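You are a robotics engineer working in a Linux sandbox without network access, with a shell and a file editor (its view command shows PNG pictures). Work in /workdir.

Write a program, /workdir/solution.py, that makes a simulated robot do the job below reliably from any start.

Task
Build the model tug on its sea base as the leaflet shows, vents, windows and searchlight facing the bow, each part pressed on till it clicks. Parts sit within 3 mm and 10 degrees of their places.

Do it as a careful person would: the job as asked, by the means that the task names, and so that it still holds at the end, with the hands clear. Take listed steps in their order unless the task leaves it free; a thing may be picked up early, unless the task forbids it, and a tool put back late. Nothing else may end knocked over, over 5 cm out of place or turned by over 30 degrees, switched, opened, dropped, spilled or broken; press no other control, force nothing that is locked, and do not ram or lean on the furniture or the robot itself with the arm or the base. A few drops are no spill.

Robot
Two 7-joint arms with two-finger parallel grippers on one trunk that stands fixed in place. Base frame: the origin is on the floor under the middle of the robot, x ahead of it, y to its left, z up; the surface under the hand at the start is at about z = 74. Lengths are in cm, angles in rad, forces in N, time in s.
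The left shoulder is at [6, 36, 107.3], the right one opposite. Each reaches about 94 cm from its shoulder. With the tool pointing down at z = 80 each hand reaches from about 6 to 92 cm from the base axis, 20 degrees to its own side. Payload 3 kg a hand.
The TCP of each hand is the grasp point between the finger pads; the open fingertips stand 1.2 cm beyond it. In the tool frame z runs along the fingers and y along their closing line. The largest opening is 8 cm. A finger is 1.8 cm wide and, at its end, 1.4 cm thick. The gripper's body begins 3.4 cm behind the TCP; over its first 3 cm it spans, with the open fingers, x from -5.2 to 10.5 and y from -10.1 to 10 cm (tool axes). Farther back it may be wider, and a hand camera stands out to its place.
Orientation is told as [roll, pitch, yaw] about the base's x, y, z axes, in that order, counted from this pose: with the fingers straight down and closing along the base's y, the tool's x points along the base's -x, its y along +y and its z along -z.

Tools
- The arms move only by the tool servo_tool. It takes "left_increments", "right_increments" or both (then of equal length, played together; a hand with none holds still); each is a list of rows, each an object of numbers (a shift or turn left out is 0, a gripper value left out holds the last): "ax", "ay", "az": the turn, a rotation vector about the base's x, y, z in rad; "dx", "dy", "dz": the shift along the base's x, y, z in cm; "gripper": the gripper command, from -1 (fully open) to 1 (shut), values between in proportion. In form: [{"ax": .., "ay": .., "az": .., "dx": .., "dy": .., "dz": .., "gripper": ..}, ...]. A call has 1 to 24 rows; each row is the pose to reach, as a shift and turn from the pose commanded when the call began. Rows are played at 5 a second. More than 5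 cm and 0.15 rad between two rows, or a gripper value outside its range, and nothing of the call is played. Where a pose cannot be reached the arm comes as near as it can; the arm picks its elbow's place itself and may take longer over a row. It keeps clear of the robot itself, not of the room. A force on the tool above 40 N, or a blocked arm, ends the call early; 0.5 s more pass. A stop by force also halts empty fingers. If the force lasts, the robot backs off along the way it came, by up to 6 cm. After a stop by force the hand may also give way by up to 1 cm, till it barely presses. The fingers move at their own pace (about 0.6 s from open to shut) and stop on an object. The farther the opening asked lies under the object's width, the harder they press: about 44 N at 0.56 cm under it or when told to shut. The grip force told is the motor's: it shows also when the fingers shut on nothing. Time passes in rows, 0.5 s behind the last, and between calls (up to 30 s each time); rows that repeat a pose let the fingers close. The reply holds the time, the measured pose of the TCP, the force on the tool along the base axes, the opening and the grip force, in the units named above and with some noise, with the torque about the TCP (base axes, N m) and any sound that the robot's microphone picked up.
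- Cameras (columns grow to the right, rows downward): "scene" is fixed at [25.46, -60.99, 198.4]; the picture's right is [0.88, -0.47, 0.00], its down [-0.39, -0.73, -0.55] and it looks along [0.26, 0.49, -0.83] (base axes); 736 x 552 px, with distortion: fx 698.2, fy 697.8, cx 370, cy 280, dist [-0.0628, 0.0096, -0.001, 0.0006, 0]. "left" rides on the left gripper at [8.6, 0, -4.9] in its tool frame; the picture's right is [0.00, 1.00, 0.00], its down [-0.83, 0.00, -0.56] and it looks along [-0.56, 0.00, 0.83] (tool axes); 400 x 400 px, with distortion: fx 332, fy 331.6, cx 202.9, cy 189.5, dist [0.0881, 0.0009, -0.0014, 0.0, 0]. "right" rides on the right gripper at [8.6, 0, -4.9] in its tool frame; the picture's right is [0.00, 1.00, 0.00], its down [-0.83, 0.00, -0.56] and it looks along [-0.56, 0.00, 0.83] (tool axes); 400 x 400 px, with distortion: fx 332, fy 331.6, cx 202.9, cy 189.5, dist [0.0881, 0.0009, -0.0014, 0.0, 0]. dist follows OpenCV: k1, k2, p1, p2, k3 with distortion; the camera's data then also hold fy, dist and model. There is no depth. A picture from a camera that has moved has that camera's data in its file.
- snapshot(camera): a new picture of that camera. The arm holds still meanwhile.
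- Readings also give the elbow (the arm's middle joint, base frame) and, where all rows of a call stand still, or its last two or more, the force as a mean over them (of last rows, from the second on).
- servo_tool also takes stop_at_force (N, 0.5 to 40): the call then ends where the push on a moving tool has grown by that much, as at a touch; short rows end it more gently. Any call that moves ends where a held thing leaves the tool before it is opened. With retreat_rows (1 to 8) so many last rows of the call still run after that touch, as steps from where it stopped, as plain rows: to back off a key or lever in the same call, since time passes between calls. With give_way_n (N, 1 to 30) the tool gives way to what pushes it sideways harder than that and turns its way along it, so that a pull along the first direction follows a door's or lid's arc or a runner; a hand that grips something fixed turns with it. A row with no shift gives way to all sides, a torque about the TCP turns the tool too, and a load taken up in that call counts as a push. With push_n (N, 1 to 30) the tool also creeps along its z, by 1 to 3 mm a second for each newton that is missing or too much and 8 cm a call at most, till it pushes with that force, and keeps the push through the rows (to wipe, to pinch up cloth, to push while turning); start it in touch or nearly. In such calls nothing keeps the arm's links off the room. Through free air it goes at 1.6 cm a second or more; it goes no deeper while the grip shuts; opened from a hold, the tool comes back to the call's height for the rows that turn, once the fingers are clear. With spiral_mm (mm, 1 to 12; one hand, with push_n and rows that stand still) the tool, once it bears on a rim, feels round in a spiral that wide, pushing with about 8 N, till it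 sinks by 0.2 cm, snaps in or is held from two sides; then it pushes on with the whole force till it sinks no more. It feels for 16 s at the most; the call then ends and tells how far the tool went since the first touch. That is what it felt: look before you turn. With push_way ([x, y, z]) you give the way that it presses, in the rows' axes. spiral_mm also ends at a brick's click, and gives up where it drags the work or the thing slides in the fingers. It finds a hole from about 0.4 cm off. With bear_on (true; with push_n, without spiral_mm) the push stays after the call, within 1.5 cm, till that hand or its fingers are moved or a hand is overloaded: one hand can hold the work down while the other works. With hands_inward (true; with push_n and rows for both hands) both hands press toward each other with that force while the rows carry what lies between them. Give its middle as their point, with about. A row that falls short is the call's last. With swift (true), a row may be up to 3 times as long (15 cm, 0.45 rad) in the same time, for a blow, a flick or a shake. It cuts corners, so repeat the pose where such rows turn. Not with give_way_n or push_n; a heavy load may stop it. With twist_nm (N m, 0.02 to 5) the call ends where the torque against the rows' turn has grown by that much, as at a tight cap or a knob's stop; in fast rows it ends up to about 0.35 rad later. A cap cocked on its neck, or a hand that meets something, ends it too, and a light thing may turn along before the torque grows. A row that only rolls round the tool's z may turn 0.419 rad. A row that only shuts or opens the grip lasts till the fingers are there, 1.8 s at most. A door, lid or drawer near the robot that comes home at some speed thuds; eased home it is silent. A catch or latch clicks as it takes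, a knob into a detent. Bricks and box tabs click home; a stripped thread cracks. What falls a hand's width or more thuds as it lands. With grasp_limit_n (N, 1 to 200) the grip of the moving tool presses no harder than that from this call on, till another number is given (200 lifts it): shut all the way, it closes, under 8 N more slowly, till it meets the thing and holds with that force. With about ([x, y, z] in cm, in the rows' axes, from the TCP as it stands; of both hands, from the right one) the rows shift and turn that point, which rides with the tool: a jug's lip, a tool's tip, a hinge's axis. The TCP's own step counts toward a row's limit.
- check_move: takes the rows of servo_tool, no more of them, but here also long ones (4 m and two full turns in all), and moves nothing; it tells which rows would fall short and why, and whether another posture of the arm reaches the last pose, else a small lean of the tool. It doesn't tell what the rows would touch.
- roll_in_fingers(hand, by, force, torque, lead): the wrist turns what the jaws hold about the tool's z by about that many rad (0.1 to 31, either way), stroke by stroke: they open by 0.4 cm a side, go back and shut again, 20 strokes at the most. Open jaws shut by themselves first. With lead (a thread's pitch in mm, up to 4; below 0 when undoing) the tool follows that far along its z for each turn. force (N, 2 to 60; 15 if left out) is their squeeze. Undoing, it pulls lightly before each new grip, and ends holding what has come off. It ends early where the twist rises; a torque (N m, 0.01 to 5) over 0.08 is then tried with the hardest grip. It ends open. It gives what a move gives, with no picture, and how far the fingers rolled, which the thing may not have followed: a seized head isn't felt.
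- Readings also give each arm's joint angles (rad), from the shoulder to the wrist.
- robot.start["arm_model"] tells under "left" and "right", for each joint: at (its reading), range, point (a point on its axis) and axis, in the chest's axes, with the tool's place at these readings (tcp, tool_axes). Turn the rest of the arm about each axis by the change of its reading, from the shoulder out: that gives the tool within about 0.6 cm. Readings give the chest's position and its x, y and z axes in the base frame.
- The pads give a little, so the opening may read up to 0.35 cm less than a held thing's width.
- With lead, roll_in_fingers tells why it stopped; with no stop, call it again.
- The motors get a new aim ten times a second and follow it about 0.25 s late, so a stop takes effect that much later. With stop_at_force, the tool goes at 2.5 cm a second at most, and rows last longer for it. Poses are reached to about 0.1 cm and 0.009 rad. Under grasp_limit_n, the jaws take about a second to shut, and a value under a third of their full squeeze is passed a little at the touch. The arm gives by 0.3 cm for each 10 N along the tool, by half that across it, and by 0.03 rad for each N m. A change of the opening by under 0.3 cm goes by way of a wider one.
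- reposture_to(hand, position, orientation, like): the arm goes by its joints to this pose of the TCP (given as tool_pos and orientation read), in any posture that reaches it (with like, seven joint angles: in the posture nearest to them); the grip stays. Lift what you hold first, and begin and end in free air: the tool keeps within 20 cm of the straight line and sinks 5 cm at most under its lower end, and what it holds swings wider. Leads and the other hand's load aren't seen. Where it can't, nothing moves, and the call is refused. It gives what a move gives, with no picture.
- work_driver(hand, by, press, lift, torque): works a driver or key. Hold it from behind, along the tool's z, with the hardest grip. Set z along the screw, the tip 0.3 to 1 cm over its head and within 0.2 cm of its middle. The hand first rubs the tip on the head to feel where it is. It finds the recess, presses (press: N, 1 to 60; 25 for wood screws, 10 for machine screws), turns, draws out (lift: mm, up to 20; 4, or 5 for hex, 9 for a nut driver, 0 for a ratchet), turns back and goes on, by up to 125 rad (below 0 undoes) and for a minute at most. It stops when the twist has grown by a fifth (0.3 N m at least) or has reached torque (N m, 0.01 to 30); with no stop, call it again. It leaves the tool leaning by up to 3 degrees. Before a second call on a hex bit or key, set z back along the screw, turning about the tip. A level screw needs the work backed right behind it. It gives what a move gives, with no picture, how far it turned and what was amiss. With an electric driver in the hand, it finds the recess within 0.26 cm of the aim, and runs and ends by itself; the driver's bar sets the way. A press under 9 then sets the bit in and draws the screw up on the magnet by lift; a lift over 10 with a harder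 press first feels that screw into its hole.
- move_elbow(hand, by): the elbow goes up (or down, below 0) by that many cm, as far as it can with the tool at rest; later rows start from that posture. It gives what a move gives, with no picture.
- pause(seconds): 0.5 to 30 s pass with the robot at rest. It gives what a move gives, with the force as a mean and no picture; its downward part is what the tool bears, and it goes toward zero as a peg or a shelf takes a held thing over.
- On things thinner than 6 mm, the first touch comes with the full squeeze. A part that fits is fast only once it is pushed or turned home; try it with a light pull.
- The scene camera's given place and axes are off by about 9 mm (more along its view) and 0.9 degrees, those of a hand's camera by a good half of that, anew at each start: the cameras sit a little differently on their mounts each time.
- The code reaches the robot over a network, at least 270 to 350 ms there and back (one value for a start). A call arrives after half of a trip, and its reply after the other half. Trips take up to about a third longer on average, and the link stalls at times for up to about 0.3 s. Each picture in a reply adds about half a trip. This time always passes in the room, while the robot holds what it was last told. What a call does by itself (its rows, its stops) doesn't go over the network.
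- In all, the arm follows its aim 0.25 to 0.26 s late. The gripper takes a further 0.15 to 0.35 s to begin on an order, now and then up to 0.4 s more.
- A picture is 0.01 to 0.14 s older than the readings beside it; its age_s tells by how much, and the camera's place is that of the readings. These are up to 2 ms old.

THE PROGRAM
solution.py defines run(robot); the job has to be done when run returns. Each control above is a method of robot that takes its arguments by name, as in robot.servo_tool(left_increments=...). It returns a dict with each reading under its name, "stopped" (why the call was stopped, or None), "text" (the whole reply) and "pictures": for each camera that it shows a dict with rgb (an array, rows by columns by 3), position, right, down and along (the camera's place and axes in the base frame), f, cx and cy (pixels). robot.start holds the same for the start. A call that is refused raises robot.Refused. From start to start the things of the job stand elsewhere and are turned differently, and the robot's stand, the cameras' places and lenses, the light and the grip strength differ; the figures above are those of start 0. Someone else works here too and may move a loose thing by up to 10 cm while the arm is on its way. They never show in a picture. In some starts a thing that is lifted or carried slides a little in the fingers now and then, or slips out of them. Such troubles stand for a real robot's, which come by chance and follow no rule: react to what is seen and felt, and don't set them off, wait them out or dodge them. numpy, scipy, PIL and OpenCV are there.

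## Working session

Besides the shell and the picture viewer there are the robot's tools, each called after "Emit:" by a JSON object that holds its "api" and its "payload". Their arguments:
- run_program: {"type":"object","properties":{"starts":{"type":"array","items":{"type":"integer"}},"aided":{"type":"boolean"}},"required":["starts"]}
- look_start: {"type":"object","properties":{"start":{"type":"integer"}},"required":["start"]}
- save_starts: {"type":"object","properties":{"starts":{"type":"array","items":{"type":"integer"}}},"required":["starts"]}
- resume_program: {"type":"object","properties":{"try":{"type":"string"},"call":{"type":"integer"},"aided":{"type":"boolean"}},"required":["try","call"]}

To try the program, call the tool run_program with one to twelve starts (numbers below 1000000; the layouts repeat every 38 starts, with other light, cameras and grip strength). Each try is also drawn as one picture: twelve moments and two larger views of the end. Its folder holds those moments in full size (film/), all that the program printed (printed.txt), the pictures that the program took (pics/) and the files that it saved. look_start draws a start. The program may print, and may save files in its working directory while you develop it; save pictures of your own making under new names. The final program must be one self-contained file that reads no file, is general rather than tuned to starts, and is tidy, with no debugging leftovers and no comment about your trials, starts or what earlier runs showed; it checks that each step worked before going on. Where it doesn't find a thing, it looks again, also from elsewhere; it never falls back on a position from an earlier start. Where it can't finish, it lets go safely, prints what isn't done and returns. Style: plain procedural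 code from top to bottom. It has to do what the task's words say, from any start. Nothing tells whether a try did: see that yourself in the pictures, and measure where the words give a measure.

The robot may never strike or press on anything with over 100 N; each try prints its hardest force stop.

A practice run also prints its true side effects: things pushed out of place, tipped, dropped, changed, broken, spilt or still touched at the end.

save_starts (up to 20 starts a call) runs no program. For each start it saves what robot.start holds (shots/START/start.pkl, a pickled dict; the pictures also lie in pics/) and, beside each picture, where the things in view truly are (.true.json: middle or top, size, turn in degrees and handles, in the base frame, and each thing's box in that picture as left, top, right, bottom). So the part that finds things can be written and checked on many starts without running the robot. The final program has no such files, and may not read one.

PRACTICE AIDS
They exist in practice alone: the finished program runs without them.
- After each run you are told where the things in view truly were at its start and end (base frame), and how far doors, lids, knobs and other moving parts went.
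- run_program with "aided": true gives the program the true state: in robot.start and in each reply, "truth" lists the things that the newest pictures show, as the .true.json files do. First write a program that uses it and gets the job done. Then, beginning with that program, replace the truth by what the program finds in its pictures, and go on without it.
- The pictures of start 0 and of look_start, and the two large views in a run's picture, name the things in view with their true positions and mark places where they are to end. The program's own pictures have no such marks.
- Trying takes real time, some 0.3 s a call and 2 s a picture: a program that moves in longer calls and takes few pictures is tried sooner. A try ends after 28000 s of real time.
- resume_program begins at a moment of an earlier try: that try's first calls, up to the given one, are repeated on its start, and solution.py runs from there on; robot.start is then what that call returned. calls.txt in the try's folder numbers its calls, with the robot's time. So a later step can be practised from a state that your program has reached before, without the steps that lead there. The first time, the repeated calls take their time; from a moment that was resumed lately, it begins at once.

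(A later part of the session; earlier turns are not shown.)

```bash
cd /workdir; cat src/f_room.py src/g_plan.py
```

```text
# ---------------------------------------------------------------- what stands on the table

TONES = np.float32([[1 / 3, 1, 0], [1 / 3, -1, 1], [1 / 3, 0, -1]])


def read_table(view):
    """Adds a view's tones (brightness and two hues, all as logs against the table's) and its bare table."""
    logs = np.log(cv2.GaussianBlur(view["rgb"].astype(np.float32), (0, 0), 0.8) + 6)
    tones = logs @ TONES
    soft = cv2.GaussianBlur(logs, (0, 0), 1.0)
    smooth = np.hypot(cv2.Sobel(soft, -1, 1, 0), cv2.Sobel(soft, -1, 0, 1)).max(2) / 8 < 0.028
    rows, columns = smooth.shape
    pixels = np.mgrid[0:rows:4, 0:columns:4][::-1].reshape(2, -1).T
    own = render(fingers_in(view), camera_of(view)[:3, 3], rays_through(view, pixels))[0] < np.inf
    view["hidden"] = cv2.resize(cv2.dilate(own.reshape(rows // 4, -1).astype(np.uint8), np.ones((5, 5))),
                                (columns, rows)) > 0
    grey = smooth & ~view["hidden"] & (np.abs(tones[..., 1:] + 0.08).max(2) < 0.2)
    spots = on_plane(view, pixels, TABLE_Z)
    usual = grey[::4, ::4].ravel() & (np.abs(spots[:, :2] - (62, 0)) < (26, 34)).all(1)
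    if usual.sum() > 150:
        rig["table"][view["hand"]] = np.median(tones[::4, ::4].reshape(-1, 3)[usual], axis=0)
    view["tones"] = tones = tones - rig["table"].get(view["hand"], np.median(tones[grey], axis=0))
    like = grey & (np.abs(tones[..., 1:]).max(2) < 0.09) & (np.abs(tones[..., 0] - 0.1) < 0.9)
    _, patches, stats, _ = cv2.connectedComponentsWithStats(cv2.erode(like.astype(np.uint8), np.ones((3, 3))))
    large = stats[:, cv2.CC_STAT_AREA] > (8 * view["lens"][0, 0] / (camera_of(view)[2, 3] - TABLE_Z)) ** 2
    view["bare"] = large[patches] & (patches > 0)
    return view


CELL = 0.3
GRID = np.moveaxis(np.mgrid[34:104:CELL, -58:58:CELL], 0, -1)


def sample(view, key, points):
    """A view's map at the pixels of some points, and which of them the view shows."""
    pixels = project(view, points)
    shown = inside(view, pixels, 1)
    columns, rows = np.moveaxis(np.where(shown[..., None], pixels + 0.5, 0).astype(int), -1, 0)
    return view[key][rows, columns], shown & ~view["hidden"][rows, columns]


def at_height(places, z):
    return np.concatenate([places, np.full((*places.shape[:-1], 1), z)], -1)


def guess_base(views, closing=1.5):
    """The sea base's rough pose, bow either way, from where the views see blue at the sea's height.
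    Gaps in the blue are closed up to the given width."""
    blue, seen = 0, 0
    for view in views:
        tones, shown = sample(view, "tones", at_height(GRID, TABLE_Z + 2.4))
        blue, seen = blue + (shown & (tones[..., 1] < -0.1)), seen + shown
    sea = cv2.blur((blue > 0.5 * np.maximum(seen, 2)).astype(np.float32), (5, 5)) > 0.5
    sea = cv2.morphologyEx(sea.astype(np.uint8), cv2.MORPH_CLOSE, np.ones((int(closing / CELL),) * 2))
    count, patches, stats, _ = cv2.connectedComponentsWithStats(sea)
    if count < 2 or stats[1:, cv2.CC_STAT_AREA].max() * CELL ** 2 < 200:
        return None
    places = GRID[patches == 1 + stats[1:, cv2.CC_STAT_AREA].argmax()]
    way = np.linalg.eigh(np.cov(places.T))[1][:, 1]
    return upright(*places.mean(0), TABLE_Z, np.arctan2(way[1], way[0]))


def carve(views, points):
    """Which points no view looks through to the bare table, and how many views show each."""
    free, seen = False, 0
    for view in views:
        bare, shown = sample(view, "bare", points)
        free, seen = free | (bare & shown), seen + shown
    return ~free & (seen > 0), seen


def covered(scene, places, margin):
    """Which places on the table lie under the things of a scene."""
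    under = np.zeros(places.shape[:-1], bool)
    for model, pose in scene:
        sides = ConvexHull(carry(pose, model["corners"])[:, :2]).equations
        near = np.linalg.norm(places - carry(pose, model["middle"])[:2], axis=-1) < model["radius"] + margin
        under[near] |= (places[near] @ sides[:, :2].T + sides[:, 2]).max(1) < margin
    return under


def skin_of(model, count):
    """Points spread over a model's outside, and the faces that they lie on."""
    chance, points, faces = np.random.default_rng(0), [], []
    for way in unit(block(-1, 1, -1, 1, -0.8, 0.8)):
        origin = model["middle"] + 5 * model["radius"] * way
        rays = unit(chance.uniform(model["low"], model["high"], (count, 3)) - origin)
        depth, face = cast(model, np.eye(4), origin, rays)
        points.extend(origin + rays[face >= 0] * depth[face >= 0, None])
        faces.extend(face[face >= 0])
    chosen = chance.permutation(len(points))[:count]
    return np.array(points)[chosen], np.array(faces)[chosen]


def alike(tones, colours):
    """How well tones in a picture match expected colours, from 0 to 1."""
    return np.exp(-0.5 * (((tones - np.log(colours + 0.02) @ TONES) / (0.42, 0.17, 0.2)) ** 2).sum(-1))


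def likeness(model, pose, views, others):
    """How well the views show a thing in its colours at a pose, with bare table round it; from 0 to 1."""
    inner, outer = [0.0], [0.5]
    for view in views:
        outline = project(view, carry(pose, model["corners"]))
        low, high = outline.min(0) - 8, outline.max(0) + 8
        pixels = np.mgrid[low[0]:high[0]:44j, low[1]:high[1]:44j].reshape(2, -1).T.round().astype(int)
        pixels = pixels[inside(view, pixels)]
        pixels = pixels[~view["hidden"][pixels[:, 1], pixels[:, 0]]]
        if len(pixels):
            origin, rays = camera_of(view)[:3, 3], rays_through(view, pixels)
            (depth, colours), behind = render([(model, pose)], origin, rays), render(others, origin, rays)[0]
            tones = view["tones"][pixels[:, 1], pixels[:, 0]]
            match = alike(tones, colours)
            inner.extend(match[depth < behind])
            outer.extend(np.abs(tones[np.isinf(depth) & np.isinf(behind), 1:]).max(1) < 0.1)
    return np.mean(inner) * (0.5 + 0.5 * np.mean(outer))


def views_of(model, pose, views, most):
    """The views that show a thing from nearest."""
    middle = carry(pose, model["middle"])
    showing = [view for view in views if sample(view, "bare", middle)[1]]
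    return sorted(showing, key=lambda view: np.linalg.norm(camera_of(view)[:3, 3] - middle))[:most]


def rough_poses(model, stance, yaws, places, views):
    """For each place, the yaw at which the model's colours show best in the views, and how well."""
    points, faces = skin_of(model, 110)
    normals = model["planes"][faces, :3] @ stance[:3, :3].T
    points, colours = carry(stance, points), lit(model["colours"][faces], normals[:, 2])
    scores, counts = np.zeros((2, len(yaws), len(places)))
    places = at_height(places, TABLE_Z)
    for view in views:
        shown = np.flatnonzero(sample(view, "bare", places)[1])
        eye = camera_of(view)[:3, 3] - places[shown]
        for i, yaw in enumerate(yaws if len(shown) else ()):
            facing = unit(eye) @ turn(UP * yaw) @ normals.T > 0.25
            kept = facing.any(0)
            tones, seen = sample(view, "tones", places[shown, None] + points[kept] @ turn(UP * yaw).T)
            seen &= facing[:, kept]
            scores[i, shown] += (alike(tones, colours[kept]) * seen).sum(1)
            counts[i, shown] += seen.sum(1)
    scores /= counts + 25
    return scores.max(0), yaws[scores.argmax(0)]


def search(kind, views, others, stances=(np.eye(4),)):
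    """Where the views show a part on the table, clear of the other things: (certainty, pose), the best first."""
    model, found = MODELS[kind], []
    taken = (carve(views, at_height(GRID, TABLE_Z + 0.6))[0] & ~covered(others, GRID, 0.8)).astype(np.uint8)
    depth = cv2.distanceTransform(taken, cv2.DIST_L2, 3) * CELL
    for stance in stances:
        size = np.ptp(carry(stance, model["corners"][model["corners"][:, 2] < 4])[:, :2], axis=0)
        radius = int((np.hypot(*size) / 2 + 1.8) / CELL)
        ring = cv2.circle(np.zeros((2 * radius + 1, 2 * radius + 1)), (radius, radius), radius, 1)
        alone = 1 - cv2.filter2D(taken.astype(float), -1, ring / ring.sum())
        likely = (depth > 0.3 * size.min()) & (alone > 0.55)
        if size.min() > 3:
            likely[::2], likely[:, ::2] = False, False
        places, yaws = GRID[likely], np.arange(0, 2 * np.pi, min(1.6 / size.max(), 0.8))
        scores = rough_poses(model, stance, yaws[::4], places, views)[0] * alone[likely]
        kept = np.argsort(-scores)[:150]
        scores, best = rough_poses(model, stance, yaws, places[kept], views)
        places, scores = places[kept], scores * alone[likely][kept]
        for _ in range(4):
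            if scores.max(initial=0) > 0.1:
                k = scores.argmax()
                found.append(settle(kind, upright(*places[k], TABLE_Z, best[k]) @ stance, views, others))
                scores[np.linalg.norm(places - places[k], axis=1) < 2] = 0
    return sorted(found, key=lambda entry: -entry[0])


def find_leaflet(views, others):
    """The pose of the leaflet's stand: a wide block at the back, with bare table before and beside it."""
    taken, seen = carve(views, at_height(GRID, TABLE_Z + 0.6))
    ahead, aside = np.mgrid[-40:41, -84:85] * CELL
    block_part = (ahead > -0.8) & (np.abs(aside) < 22.8)
    border = (ahead > -3) & ~block_part
    evidence = np.where((seen > 0) & ~covered(others, GRID, 0.8), 2.0 * taken - 1, 0)
    scores = cv2.filter2D(evidence, -1, block_part / block_part.sum() - border / border.sum(),
                          borderType=cv2.BORDER_CONSTANT)
    if scores.max() < 1:
        return None
    x, y = GRID.reshape(-1, 2)[scores.argmax()]
    views = [view for view in views if sample(view, "bare", np.array([x, y, TABLE_Z + 4]))[1]]
    # Things that stand close before it look like a part of its block, so its front may lie farther back.
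    fits = [fit_pose(MODELS["leaflet"], upright(x + back, y, TABLE_Z, 0), views, others, (6, 3, 2))
            for back in np.arange(-0.5, 10, 0.8)]
    return max(fits, key=lambda fit: fit[1])[0]


def other_things(views, known):
    """Points that fill whatever else may stand on the table."""
    places = GRID[::3, ::3]
    places = places[carve(views, at_height(places, TABLE_Z + 0.6))[0] & ~covered(known, places, 2.5)]
    columns = np.stack([at_height(places, TABLE_Z + z) for z in np.arange(2.5, 21, 1.2)])
    filled, seen = carve(views, columns)
    return columns[np.logical_and.accumulate(filled | (seen == 0))]


def settle(kind, pose, views, others):
    """Fits a part on the table to the views, trying it turned as well: (certainty, pose)."""
    model, fits = MODELS[kind], []
    views = views_of(model, pose, views, 5)
    foot = shifted(np.eye(4), carry(pose, model["middle"]))
    for quarter in LOOKALIKES.get(kind, (0,)):
        turned = foot @ upright(0, 0, 0, quarter * np.pi / 2) @ inverse(foot) @ pose
        fitted, share = fit_pose(model, turned, views, others, (18, 9, 4, 2) if model["radius"] > 6 else (8, 4, 2))
        fits.append((share * likeness(model, fitted, views, others), fitted))
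    return max(fits, key=lambda entry: entry[0])


# ---------------------------------------------------------------- planning grips and paths

job = {}     # the boat so far and its pose, the leaflet's pose, the loose parts and the other things on the table
GAP = 1.6    # how much wider than a part the fingers open to take it
RELEASE_GAP = 1.2
REGRIP = 4   # the cost of putting a part down to take it anew
HOVER = 2.0  # the height over its seat from which a part is lined up
PITCHES, ROLLS = np.radians([0, 11, -11, 22, -22, 32, -32, 42, -42]), np.radians([0, 8, -8, 15, -15, 22, -22])


def scene_without(part=None):
    loose = [(MODELS[p["kind"]], p["pose"]) for p in job["loose"] if p is not part and p["pose"] is not None]
    return [(job["boat"], job["base"]), (MODELS["leaflet"], job["leaflet"]), *loose]


def cloud(model, pose):
    if "cloud" not in model:
        model["cloud"] = np.vstack([model["corners"], skin_of(model, int(200 * model["radius"]))[0]])
    return carry(pose, model["cloud"])


def obstacles(part=None):
    return np.vstack([job["others"], *[cloud(*thing) for thing in scene_without(part)]])


def gaps(pose, boxes, points):
    """How far each of some boxes, given in a pose's frame, stays from the points and from the table."""
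    local = pose[:3, :3].T @ (points - pose[:3, 3]).T
    for axis in (2, 0, 1):
        local = local[:, (local[axis] > boxes[:, 0, axis].min() - 2) & (local[axis] < boxes[:, 1, axis].max() + 2)]
    x, y, z = (np.maximum(boxes[:, :1, axis] - local[axis], local[axis] - boxes[:, 1:, axis]) for axis in range(3))
    return (np.maximum(np.maximum(x, y), z).min(1, initial=2),
            (boxes * pose[2, :3]).min(1).sum(1) + pose[2, 3] - TABLE_Z)


def awkwardness(hand, pose, width, points):
    """The cost of working at a tool pose, and of the way in and out; infinite where the hand cannot."""
    spare, room, boxes = np.inf, np.inf, hand_boxes(width)
    for shift in (0 * UP, -3 * pose[:3, 2], 3 * UP, 9 * UP - 4 * pose[:3, 2]):
        spare = min(spare, reach_to_spare(hand, shifted(pose, shift)))
        if spare < 0.3:
            return np.inf
        apart, above = gaps(shifted(pose, shift), boxes, points)
        room = min(room, apart[:6].min() * 1.5 + 0.6, apart[6:].min(), above[6:].min())
        if room < -0.5:
            return np.inf
    return 0.1 * max(0, 4 - spare) + max(0, 1.5 - spare) + 0.6 * max(0, 1.5 - room) + 8 * max(0, 0.6 - room)


def near(points, place, radius=32):
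    return points[np.linalg.norm(points[:, :2] - place[:2], axis=1) < radius]


def seats_of(kind, seat):
    """The poses in which a part fits its seat."""
    count = SYMMETRY.get(kind, 1)
    return [upright(*seat, 2 * np.pi * k / count) for k in range(count)]


def best_seat(hand, held, kind, seat, width, points):
    """The easiest way to seat a part that lies so in the hand: (cost, its pose on the base)."""
    def cost(place):
        tool = job["base"] @ place @ inverse(held)
        eye = (tool @ rig["mount"][hand])[:3, 3]
        sight = (job["base"] @ place)[:3, 3] + 0.8 * UP - eye
        blind = cast(job["boat"], job["base"], eye, unit(sight)[None])[0][0] < np.linalg.norm(sight)
        return awkwardness(hand, tool, width + RELEASE_GAP, points) + 1.5 * blind

    return min(((cost(place), place) for place in seats_of(kind, seat)), key=lambda entry: entry[0])


def tool_turn(yaw, pitch=0.0, roll=0.0):
    return turn(UP * yaw) @ turn((0, pitch, 0)) @ turn((roll, 0, 0)) @ TOOL_DOWN


def lowest_points(rotation, width):
    """How high the lowest points of the fingers and of the rest of the hand are over the TCP."""
    lowest = (hand_boxes(width) * rotation[2]).min(1).sum(1)
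    return lowest[:6].min(), lowest[6:].min()


def grips_for(kind, table=GRIPS):
    """Ways to take a standing part, as (cost, the tool's pose in its frame, width), the plainest first."""
    grips = []
    for (angle, x, z, width, dislike), side, pitch, roll in product(table[kind], (90, -90), PITCHES, ROLLS):
        rotation = tool_turn(np.radians(angle + side), pitch, roll)
        fingers, body = z + np.array(lowest_points(rotation, width + GAP))
        raised = max(0, 0.1 + (z - 1.3) * (table is PEG_GRIPS) - fingers)
        if raised < (0.3 if table is PEG_GRIPS else 0.7 if width > 3.5 else 0.45) and body + raised > 0.4:
            cost = dislike + 2 * abs(pitch) + (4 if kind == "hull" else 12) * abs(roll)
            grips.append((cost, pose_of((x, 0, z + raised), rotation), width))
    return sorted(grips, key=lambda entry: entry[0])


def best_grip(part, pose, grips, points, seat=None):
    """The best of some grips for a part at a pose, counting the way to its seat if one is given; or None."""
    kind, best = part["kind"], dict(cost=np.inf)
    around = near(np.vstack([points, cloud(MODELS[kind], pose)]), pose[:3, 3])
    at_seat = None if seat is None else near(points, carry(job["base"], seat))
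    for (cost, grip, width), hand in product(grips, HANDS):
        cost += 0.01 * abs(pose[1, 3] - 36 * SIDE[hand])
        cost += sum(2 for other, tool in part["failed"] if other == hand and np.abs(tool - pose @ grip).max() < 0.6)
        if cost < best["cost"]:
            cost += awkwardness(hand, pose @ grip, width + GAP, around)
        if cost < best["cost"] and seat is not None:
            cost += min(best_seat(hand, inverse(grip), kind, seat, width, at_seat)[0], REGRIP)
        if cost < best["cost"]:
            best = dict(cost=cost, hand=hand, grip=grip, width=width)
    return best if best["cost"] < np.inf else None


def plan_drag(part, plan, points):
    """A pose nearby to which a part can be drawn by a grip, and where there is room to take it."""
    model, start, grips = MODELS[part["kind"]], part["pose"], grips_for(part["kind"])[:40]
    tree, best = cKDTree(near(points, start[:3, 3])), (np.inf, None)
    room = min(1.0, tree.query(cloud(model, start))[0].min() - 0.1)
    for distance, heading, yaw in product((3, 6), np.arange(8) * np.pi / 4, (0, 0.3, -0.3)):
        way = [shifted(start @ upright(0, 0, 0, share * yaw), share * distance * turn(UP * heading)[:, 0])
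               for share in (0.5, 1)]
        if all(tree.query(cloud(model, pose))[0].min() > room
               and awkwardness(plan["hand"], pose @ plan["grip"], plan["width"] + GAP, tree.data) < plan["cost"] + 1
               for pose in way):
            taking = best_grip(part, way[1], grips, points) or dict(cost=20 + way[1][0, 3])
            best = min(best, (taking["cost"] + 0.05 * distance + abs(yaw), way[1]), key=lambda entry: entry[0])
    return best[1]


def plan_rest(hand, part, seat):
    """A free place on the table where a held part can be put down and taken again the right way."""
    kind, points, suited, best = part["kind"], obstacles(part), [], (np.inf, None)
    at_seat = near(points, carry(job["base"], seat))
    for (cost, grip, width), taker in product(grips_for(kind), HANDS):
        if len(suited) < 8 or cost < suited[-1][0]:
            cost += min(best_seat(taker, inverse(grip), kind, seat, width, at_seat)[0], 20)
            suited = sorted([*suited, (cost, taker, grip, width)], key=lambda entry: entry[0])[:8]
    places = GRID[::8, ::8][job["bare"][::8, ::8] & (GRID[::8, ::8, 0] > 47)]
    room = cKDTree(points[:, :2]).query(places)[0] - np.hypot(*MODELS[kind]["high"][:2])
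    merit = np.minimum(room, 9) - 0.15 * np.linalg.norm(places - (58, 8 * SIDE[hand]), axis=1) - 100 * (room < 1.5)
    while merit.max() > -50 and best[0] > suited[0][0] + 1:
        place = places[merit.argmax()]
        around = near(points, place)
        for yaw in np.arange(12) * np.pi / 6:
            pose = upright(*place, TABLE_Z, yaw)
            cost = awkwardness(hand, pose @ inverse(part["held"]), part["width"] + RELEASE_GAP, around)
            if cost < best[0]:
                cost += min(more + awkwardness(taker, pose @ grip, width + GAP, around)
                            for more, taker, grip, width in suited)
                best = min(best, (cost, pose), key=lambda entry: entry[0])
        merit[np.linalg.norm(places - place, axis=1) < 10] = -100
    return best[1]


def plan_touch(kind, place):
    """How to press on a seated part with the fingertips: the hand, its pose as it touches, and its opening."""
    pose, best = job["base"] @ place, (5, None)
    points = near(obstacles(), pose[:3, 3])
    for pitch, (x, z, width), hand, degrees in product(PITCHES[:5], TOUCHES[kind], HANDS, range(90, 450, 30)):
        cost = 4 * abs(pitch) + 0.3 * (degrees % 90 > 0) + 0.5 * (hand != job["hand"]) + 0.1 * width
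        if cost < best[0] and (width == 0 or degrees % 180 == 0):
            rotation = tool_turn(np.radians(degrees), pitch)
            tip = (-0.6 * np.sign(rotation[2, 0]) * (pitch != 0), 0.4 * (kind in ("mast", "roof")), 1.2)
            tool = pose @ pose_of((x, 0, z) - rotation @ tip, rotation)
            cost += awkwardness(hand, shifted(tool, 0.7 * UP), width, points)
            best = min(best, (cost, (hand, tool, width)), key=lambda entry: entry[0])
    return best[1]


def load_of(hand):
    return next((part for part in job["loose"] if part["held"] is not None and hand == job["hand"]), None)


def travel(hand, goal, width=None):
    """Moves the tool and what it holds up, across and down to a pose, clear of everything."""
    start, points, load = tool_pose(hand), obstacles(), load_of(hand)
    boxes = hand_boxes(max(opening(hand), width or 0))
    if load:
        width = None
        corners = carry(load["held"], MODELS[load["kind"]]["corners"])
        boxes = np.vstack([boxes, [[corners.min(0), corners.max(0)]]])
    best = (0.3, None)
    for rise, bend in product((0, 2, 4, 7, 10, 14, 18, 23), (False, True)):
        ends = [shifted(pose, UP * (max(start[2, 3], goal[2, 3]) + rise - pose[2, 3])) for pose in (start, goal)]
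        drawn_in = [shifted(pose, (min(0, 62 - pose[0, 3]), 0, 0)) for pose in ends]
        way = [ends[0], *drawn_in * bend, ends[1]]
        room = 2.0
        for pose in path_through(hand, way, 0.7):
            room = min(room, np.min(gaps(pose, boxes, points)), 3 * reach_to_spare(hand, pose) + 2)
            if room <= best[0]:
                break
        best = max(best, (room, way), key=lambda entry: entry[0])
        if room >= 2.0:
            break
    way = best[1]
    return (way is not None and (way[0][2, 3] < start[2, 3] + 0.3 or move(hand, way[0]))
            and move(hand, *way[1:], width=width) and (way[-1][2, 3] < goal[2, 3] + 0.3 or move(hand, goal, pace=0.6)))
```

```bash
cd /workdir; cat src/h_job.py
```

```text
# ---------------------------------------------------------------- looking round

LOOK_Z = 103.0
SURVEY = [(42, 10, 0.0), (44, 30, 0.0), (52, 10, 0.9), (70, 8, 0.1), (71, 32, -0.1), (60, 38, -1.2)]
SURE = 0.25  # the certainty from which a part counts as seen


def look(hand):
    return read_table(take_view(hand))


def park_pose(hand):
    return tool_at((38, 44 * SIDE[hand], 105), -0.9 * SIDE[hand])


def park(hand):
    """Takes a hand out of the way, and its arm back to an easy posture."""
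    pose = park_pose(hand)
    if np.linalg.norm(tool_pose(hand)[:3, 3] - pose[:3, 3]) < 2:
        return True
    if not (travel(hand, pose, 8) if "others" in job else move(hand, pose, width=8)):
        return False
    joints = rig["reading"][f"{hand}_joint angles"]
    easy = rig["easy"].setdefault(hand, joints)
    if np.abs(np.subtract(joints, easy)).max() > 0.6:
        try:
            note(rig["robot"].reposture_to(hand=hand, position=pose[:3, 3].tolist(), like=easy,
                                           orientation=[0, 0, -0.9 * SIDE[hand]]))
        except rig["robot"].Refused:
            pass
    return True


def look_from(hand, poses):
    """Views from those of the poses that the hand gets to."""
    if not park(OTHER[hand]):
        return []
    if "others" not in job:
        return [look(hand) for pose in poses if reach_to_spare(hand, pose) > 0.5 and move(hand, pose, width=8)]
    points = obstacles()
    return [look(hand) for pose in poses if awkwardness(hand, pose, 8, points) < 1.5 and travel(hand, pose, 8)]


def look_round(hand, target, distance):
    """Views of a point from three sides."""
    heading = np.arctan2(*(target - shoulder(hand))[1::-1])
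    return look_from(hand, [aimed_at(hand, target, distance, heading + yaw, -0.1) for yaw in (-0.9, 0, 0.9)])


def survey(aside=0):
    """Views of the whole table from both hands; aside varies the viewpoints."""
    return [view for hand in HANDS for view in look_from(hand, [
        tool_at((x - 3 * aside, SIDE[hand] * (y + 3 * aside), LOOK_Z), SIDE[hand] * (yaw - 0.3 * aside))
        for x, y, yaw in SURVEY])]


def calibrate(views):
    """Finds the sea base, and on it how each camera truly sits on its hand. Adds its views to the others."""
    guess = guess_base(views)
    if guess is None:
        return None
    for hand in HANDS[::-1]:
        middle, _ = wrist_window(hand, guess[:3, 3])
        views += look_from(hand, [aimed_at(hand, guess[:3, 3] + 2 * UP, 28, middle + SIDE[hand] * yaw, pitch)
                                  for yaw, pitch in ((-1.9, 0.15), (0, 0), (1.9, 0.15))])
    guess, fits = guess_base(views), []
    for yaw in (0, np.pi):
        rig["trim"] = {hand: np.eye(4) for hand in HANDS}
        fit = fit_pose(MODELS["base"], guess @ upright(0, 0, 0, yaw), views, (), (30, 20, 12, 6, 3, 2), trimmed=HANDS)
        fits.append((*fit, rig["trim"]))
    pose, share, rig["trim"] = max(fits, key=lambda fit: fit[1])
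    return pose if share > 0.68 else None


def calibrate_closely(views):
    """Refines the base's pose and the cameras' mounts with close views of the sea from opposite sides."""
    target = carry(job["base"], (7, -1.5, 2.4))
    for hand in HANDS:
        middle, _ = wrist_window(hand, target)
        views = views + look_from(hand, [aimed_at(hand, target, 15, middle + yaw) for yaw in (-1.6, 0, 1.6)])
    job["base"] = fit_pose(MODELS["base"], job["base"], views, scene_without()[1:], (6, 3, 2, 2), trimmed=HANDS)[0]


def map_table():
    """Looks over the table till it knows the base, the leaflet's stand and all else that stands there."""
    views = [read_table(view_of(hand, rig["start"]["pictures"][hand])) for hand in HANDS]
    for attempt in range(3):
        views += survey(attempt)
        job["base"] = calibrate(views)
        job["leaflet"] = None if job["base"] is None else find_leaflet(views, [(job["boat"], job["base"])])
        if job["leaflet"] is not None:
            break
        views = []
    else:
        return False
    for part in sorted(job["loose"], key=lambda part: -MODELS[part["kind"]]["radius"]):
        spot(part, views)
    job["others"] = other_things(views, scene_without())
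    taken, seen = carve(views, at_height(GRID, TABLE_Z + 0.6))
    job["bare"] = cv2.erode((~taken & (seen > 1)).astype(np.uint8), np.ones((15, 15))) > 0
    calibrate_closely(views)
    return True


def spot(part, views):
    """Seeks a part in some views, and tells whether it is there."""
    found = search(part["kind"], views, scene_without(part))
    if found and found[0][0] > SURE:
        part.update(pose=found[0][1], views=views_of(MODELS[part["kind"]], found[0][1], views, 4), socket=False)
    else:
        part["pose"] = None
    return part["pose"] is not None


def seek(part):
    """Looks for a part round where it last was, then over the whole table."""
    if part["last"] is not None:
        if spot(part, look_round("left" if part["last"][1] > 0 else "right", np.r_[part["last"][:2], TABLE_Z], 36)):
            return True
    return spot(part, survey(1)) or spot(part, survey(-1))


def recheck(part, view):
    """Refits a loose part to a close view, and tells whether it is still about where it was."""
    kind, others = part["kind"], scene_without(part)
    pose, share = fit_pose(MODELS[kind], part["pose"], [view], others, (18, 9, 4, 2) if kind in LONG else (12, 6, 3, 2))
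    moved = np.linalg.norm((pose - part["pose"])[:3, 3])
    if share < 0.45 or (kind == "hull" and moved > 0.8):
        part.update(last=part["pose"][:3, 3], pose=None)
        return False
    part["views"] = [view] + part["views"] * int(moved < 0.4)
    pose = settle(kind, pose, part["views"], others)[1]
    if kind in ROUND:
        pose = upright(*pose[:3, 3], yaw_of(part["pose"]))
    change, part["pose"] = inverse(part["pose"]) @ pose, pose
    return np.linalg.norm(change[:3, 3]) < 0.8 and abs(yaw_of(change)) < 0.2


def fit_boat(pose, views, others=(), reaches=(9, 4, 2, 2)):
    return fit_pose(job["boat"], pose, views, [*scene_without()[1:], *others], reaches, (1, 1, 1e-4, 1e-5, 1e-5, 0.1))


def refit_boat(views, others=()):
    """Refits the boat to some views, and tells whether it is still about where it was."""
    pose, share = fit_boat(job["base"], views, others)
    change = inverse(job["base"]) @ pose
    if share > 0.45:
        trust = 0.5 if np.linalg.norm(change[:3, 3]) < 0.2 and abs(yaw_of(change)) < 0.015 else 1
        job["base"] = job["base"] @ upright(*trust * change[:3, 3], trust * yaw_of(change))
    return share > 0.45


def find_boat(hand):
    """Looks for the boat round where it last was, and tells whether it is there."""
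    for distance in (40, 46):
        views = look_round(hand, job["base"][:3, 3], distance)
        guess = guess_base(views, 12)
        starts = [job["base"]] + ([] if guess is None else [guess @ upright(0, 0, 0, yaw) for yaw in (0, np.pi)])
        pose, share = max((fit_boat(start, views, (), (30, 20, 12, 6, 3, 2)) for start in starts),
                          key=lambda fit: fit[1])
        if share > 0.6:
            job["base"] = pose
            return True
    return False


# ---------------------------------------------------------------- handling a part

SLIDING = (0.2, 0.05, 0.1, 0.01, 0.02, 0.01)  # how far a part may have moved in the fingers, in the tool's axes


def holds(hand, part):
    return abs(opening(hand) - part["width"]) < 0.4 and opening(hand) > 0.1


def refit_held(part, view, doubt):
    """Refits how a part lies in the fingers, and tells whether the view shows it so."""
    pose, share = fit_pose(MODELS[part["kind"]], view["tool"] @ part["held"], [view], scene_without(part),
                           (12, 6, 3, 2), doubt, view["tool"][:3, :3])
    if share > 0.45:
        part["held"] = inverse(view["tool"]) @ pose
    return share > 0.45


def back_off(hand, width):
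    """Opens the fingers and draws them back along themselves."""
    set_opening(hand, min(width, 8))
    move(hand, shifted(tool_pose(hand), -3.5 * tool_pose(hand)[:3, 2]), pace=0.3)


def grasp(part, plan, force=200):
    """Shuts the fingers on a part by a planned grip, after a last close look. Tells whether they have it."""
    hand, grip, wide = plan["hand"], plan["grip"], plan["width"] + GAP
    top = (cloud(MODELS[part["kind"]], part["pose"]) - (part["pose"] @ grip)[:3, 3])[:, 2].max()
    ready = part["pose"] @ grip @ pose_of((0, 0, (top + 3.5) / (part["pose"] @ grip)[2, 2]))
    job["hand"] = hand
    if park(OTHER[hand]) and travel(hand, ready, wide):
        if not recheck(part, look(hand)):
            return False
        if move(hand, part["pose"] @ grip, stop_at_force=8):
            set_opening(hand, 0, grasp_limit_n=force)
            if -0.45 < opening(hand) - plan["width"] < 0.5 and opening(hand) > 0.1:
                return True
        back_off(hand, wide)
    part["failed"].append((hand, part["pose"] @ grip))
    park(hand)
    return False


def pick_up(part, plan):
    """Takes a part and lifts it. Tells whether it is in the hand."""
    hand = plan["hand"]
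    if not grasp(part, plan):
        return False
    held = inverse(tool_pose(hand)) @ part["pose"]
    level = abs((part["pose"] @ plan["grip"])[2, 1]) < 0.05
    if level:
        held = shifted(held, (0, inverse(plan["grip"])[1, 3] - held[1, 3], 0))
    part.update(held=held, width=opening(hand), last=part["pose"][:3, 3], pose=None)
    refit_held(part, look(hand), (0.15, 0.002 if level else 0.15, 0.02, 0.003, 0.003, 0.04))
    move(hand, shifted(tool_pose(hand), 3 * UP), pace=0.4)
    return holds(hand, part)


def drag(part):
    """Draws a long part by a peg to where it can be taken. Tells whether it could try."""
    points = obstacles(part)
    plan = best_grip(part, part["pose"], grips_for(part["kind"], PEG_GRIPS), points)
    goal = plan and plan_drag(part, plan, points)
    if goal is None:
        return False
    if grasp(part, plan, 12):
        move(plan["hand"], goal @ inverse(part["pose"]) @ tool_pose(plan["hand"]), pace=0.2, stop_at_force=8)
        back_off(plan["hand"], plan["width"] + GAP)
        part.update(pose=None, last=goal[:3, 3])
    return True


def socket_yaw(part, view, pose):
    """How the square socket in a round part's underside is turned in the part's frame, or None."""
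    square = np.moveaxis(np.mgrid[-2:2:0.025, -2:2:0.025], 0, -1)
    tones, _ = sample(view, "tones", carry(pose, at_height(square, 0)))
    hue = (np.log(SOLIDS[part["kind"]][0][1]) @ TONES)[1:]
    coloured = (tones[..., 1:] @ hue / (hue @ hue) > 0.5).astype(np.uint8)
    outlines = cv2.findContours(coloured, cv2.RETR_EXTERNAL, cv2.CHAIN_APPROX_NONE)[0]
    if not outlines:
        return None
    face = cv2.fillConvexPoly(np.zeros_like(coloured), cv2.convexHull(max(outlines, key=cv2.contourArea)), 1)
    face = cv2.erode(face, cv2.getStructuringElement(cv2.MORPH_ELLIPSE, (17, 17))) > 0
    if not face.any():
        return None
    dark = face & (tones[..., 0] < np.mean(np.percentile(tones[face, 0], (10, 70))))
    count, patches, stats, _ = cv2.connectedComponentsWithStats(dark.astype(np.uint8))
    if count < 2:
        return None
    hole = square[patches == 1 + stats[1:, cv2.CC_STAT_AREA].argmax()] @ (1, 1j)
    hole -= hole.mean()
    corners = np.sum(hole ** 4) / np.sum(np.abs(hole) ** 4)
    return np.angle(-corners) / 4 if abs(corners) > 0.25 and 0.4 < len(hole) * 0.025 ** 2 < 1.4 else None


def read_socket(hand, part):
    """Shows a round part's underside to the other hand, to learn how its socket is turned."""
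    side, other = SIDE[hand], OTHER[hand]
    ready = tool_at((50, 14 * side, 104), 0)
    shown = tool_at((50, 12 * side, 104), 0, (-side * np.pi / 2, 0, 0))
    if travel(hand, ready) and move(hand, shown) and holds(hand, part):
        for distance, pitch in ((16, -0.97), (18, -0.8), (15, -1.05)):
            viewpoint = aimed_at(other, (shown @ part["held"])[:3, 3], distance, side * np.pi / 2, pitch)
            move(other, shifted(viewpoint, (0, -8 * side, 0)), viewpoint)
            yaw = socket_yaw(part, look(other), tool_pose(hand) @ part["held"])
            if yaw is not None:
                part.update(held=part["held"] @ upright(0, 0, 0, yaw), socket=True)
                break
        move(other, shifted(viewpoint, (0, -12 * side, 0)), park_pose(other))
    if tool_pose(hand)[2, 3] > 100:
        move(hand, ready)
    return part["socket"]


def let_go(hand, part):
    part.update(held=None, last=tool_pose(hand)[:3, 3])
    back_off(hand, part["width"] + RELEASE_GAP)


def put_down(hand, part, seat):
    """Stands a held part on a free place of the table."""
    pose = plan_rest(hand, part, seat)
    if pose is None or not travel(hand, shifted(pose, HOVER * UP) @ inverse(part["held"])):
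        return False
    refit_held(part, look(hand), SLIDING)
    move(hand, shifted(pose, -0.3 * UP) @ inverse(part["held"]), stop_at_force=3)
    let_go(hand, part)
    part.update(pose=pose, views=[])
    return True


# ---------------------------------------------------------------- pressing parts on

def open_joints():
    """How many of the parts on the boat have not been heard to click, or have popped loose since."""
    return len(job["built"]) - rig["heard"].count("snap") + rig["heard"].count("pop")


def push_down(hand, force, **options):
    servo(hand, [{}] * 6, push_n=force, push_way=[0, 0, -1], **(options or dict(give_way_n=1)))


def line_up(hand, part):
    """Looks at a held part and the boat under it, and tells whether the boat is still about where it was."""
    view = look(hand)
    refit_held(part, view, SLIDING)
    load = [(MODELS[part["kind"]], view["tool"] @ part["held"])]
    if part["kind"] not in LONG and refit_boat([view], load):
        return True
    load.append((make_model([(block(*box.T.ravel()), UNKNOWN) for box in hand_boxes(opening(hand))]), view["tool"]))
    pose, share = fit_boat(job["base"], [look(OTHER[hand])], load)
    return share > 0.4 and np.linalg.norm((pose - job["base"])[:3, 3]) < 1


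def press_on(hand, part, place):
    """Lines a held part up over its place on the boat and pushes it onto its peg. Tells whether it went on."""
    def over(height, ahead=0.0, aside=0.0):
        tool = shifted(job["base"] @ place, height * UP) @ inverse(part["held"])
        return shifted(tool, turn(UP * yaw_of(tool)) @ (ahead, aside, 0))

    def seated():
        return open_joints() < before or tool_pose(hand)[2, 3] < over(0.25)[2, 3]

    kind, before = part["kind"], open_joints()
    if not travel(hand, over(HOVER)):
        return False
    if not line_up(hand, part):
        find_boat(OTHER[hand])
        park(OTHER[hand])
        return False
    move(hand, over(1.25))
    for ahead, aside in ((0, 0), (0.18, 0), (-0.18, 0), (0, 0.18), (0, -0.18), (0.36, 0), (-0.36, 0)):
        if not (move(hand, over(1.1, ahead, aside)) and holds(hand, part)):
            break
        push_down(hand, 2 if kind == "roof" else PUSH.get(kind, LIGHT_PUSH))
        if kind in LONG and not seated():
            push_down(hand, PUSH[kind] + 4, spiral_mm=3)
        if seated():
            return True
    move(hand, over(HOVER), pace=0.3)
    return False


def touch(kind, place, factor=1.0):
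    """Presses on a part of the boat with the fingertips. Gives how much too high it stands, or None."""
    plan = plan_touch(kind, place)
    if plan is None:
        return None
    hand, tool, width = plan
    job["hand"] = hand
    if not (park(OTHER[hand]) and travel(hand, shifted(tool, 2 * UP), width)):
        return None
    move(hand, shifted(tool, 0.5 * UP), stop_at_force=3)
    push_down(hand, factor * PUSH.get(kind, LIGHT_PUSH))
    height = tool_pose(hand)[2, 3] - tool[2, 3]
    move(hand, shifted(tool_pose(hand), 2.5 * UP), pace=0.3)
    return height


def set_built(built):
    job["built"] = built
    job["boat"] = make_model(SOLIDS["base"] + [(carry(place, points), colour) for kind, place in built
                                               for points, colour in SOLIDS[kind]])


def press_home(part, place):
    """Presses a part home that was let go on its peg. Tells whether it sits there."""
    before = open_joints()
    set_built([*job["built"], (part["kind"], place)])
    height = touch(part["kind"], place)
    if open_joints() > max(before, 0) and height is not None and abs(height) > 0.3:
        set_built(job["built"][:-1])
        return False
    job["loose"] = [other for other in job["loose"] if other is not part]
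    return True


def close_joints(factors):
    """Presses on the boat's parts, the newest first, till every joint has clicked."""
    for factor, (kind, place) in product(factors, job["built"][::-1]):
        if open_joints() > 0:
            touch(kind, place, factor)


def fit_part(kind, seat):
    """Brings a loose part of a kind to its seat, with as many new tries as it needs. Tells whether it is on."""
    part = min((part for part in job["loose"] if part["kind"] == kind), key=lambda part: part["pose"] is None)
    for attempt in range(14):
        if part["pose"] is None and not seek(part):
            return False
        known = kind not in ROUND or part["socket"]
        plan = best_grip(part, part["pose"], grips_for(kind), obstacles(part), seat if known else None)
        if kind in LONG and (plan is None or plan["cost"] > 9) and drag(part):
            continue
        if plan is None:
            return False
        hand = plan["hand"]
        if kind in LONG:
            yaw = coordinates(hand, job["base"] @ upright(*seat, 0) @ plan["grip"])[3]
            views = look_from(hand, [aimed_at(hand, carry(job["base"], seat), 20, yaw)])
            if not (refit_boat(views) or find_boat(hand)):
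                return False
        if pick_up(part, plan) and (known or read_socket(hand, part)):
            for _ in range(2):
                cost, place = best_seat(hand, part["held"], kind, seat, part["width"], obstacles(part))
                if cost < REGRIP + attempt and holds(hand, part) and press_on(hand, part, place):
                    let_go(hand, part)
                    if press_home(part, place):
                        return True
                    break
        if part["held"] is not None and not holds(hand, part):
            part.update(last=tool_pose(hand)[:3, 3], held=None)
        if part["held"] is not None and not put_down(hand, part, seat):
            return False
    return False


# ---------------------------------------------------------------- the job

def run(robot):
    rig.update(robot=robot, start=robot.start, reading={}, pose={}, heard=[], table={}, easy={},
               trim={hand: np.eye(4) for hand in HANDS})
    note(robot.start)
    rig["mount"] = {hand: inverse(tool_pose(hand)) @ camera_frame(robot.start["pictures"][hand]) for hand in HANDS}
    job.clear()
    job.update(hand=None, loose=[dict(kind=kind, pose=None, last=None, held=None, socket=False, failed=[])
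                                 for _, kind, _ in STEPS])
    set_built([])
    if not map_table():
        print("Not done: the sea base or the leaflet was not found.")
        return
    for number, (name, kind, seat) in enumerate(STEPS):
        if not fit_part(kind, seat):
            print("Not done:", ", ".join(step[0] for step in STEPS[number:]))
            break
        close_joints((1.5,))
    close_joints((1, 2))
    if open_joints() > 0:
        print("Not done: a joint has not clicked.")
    for hand in HANDS:
        park(hand)
```

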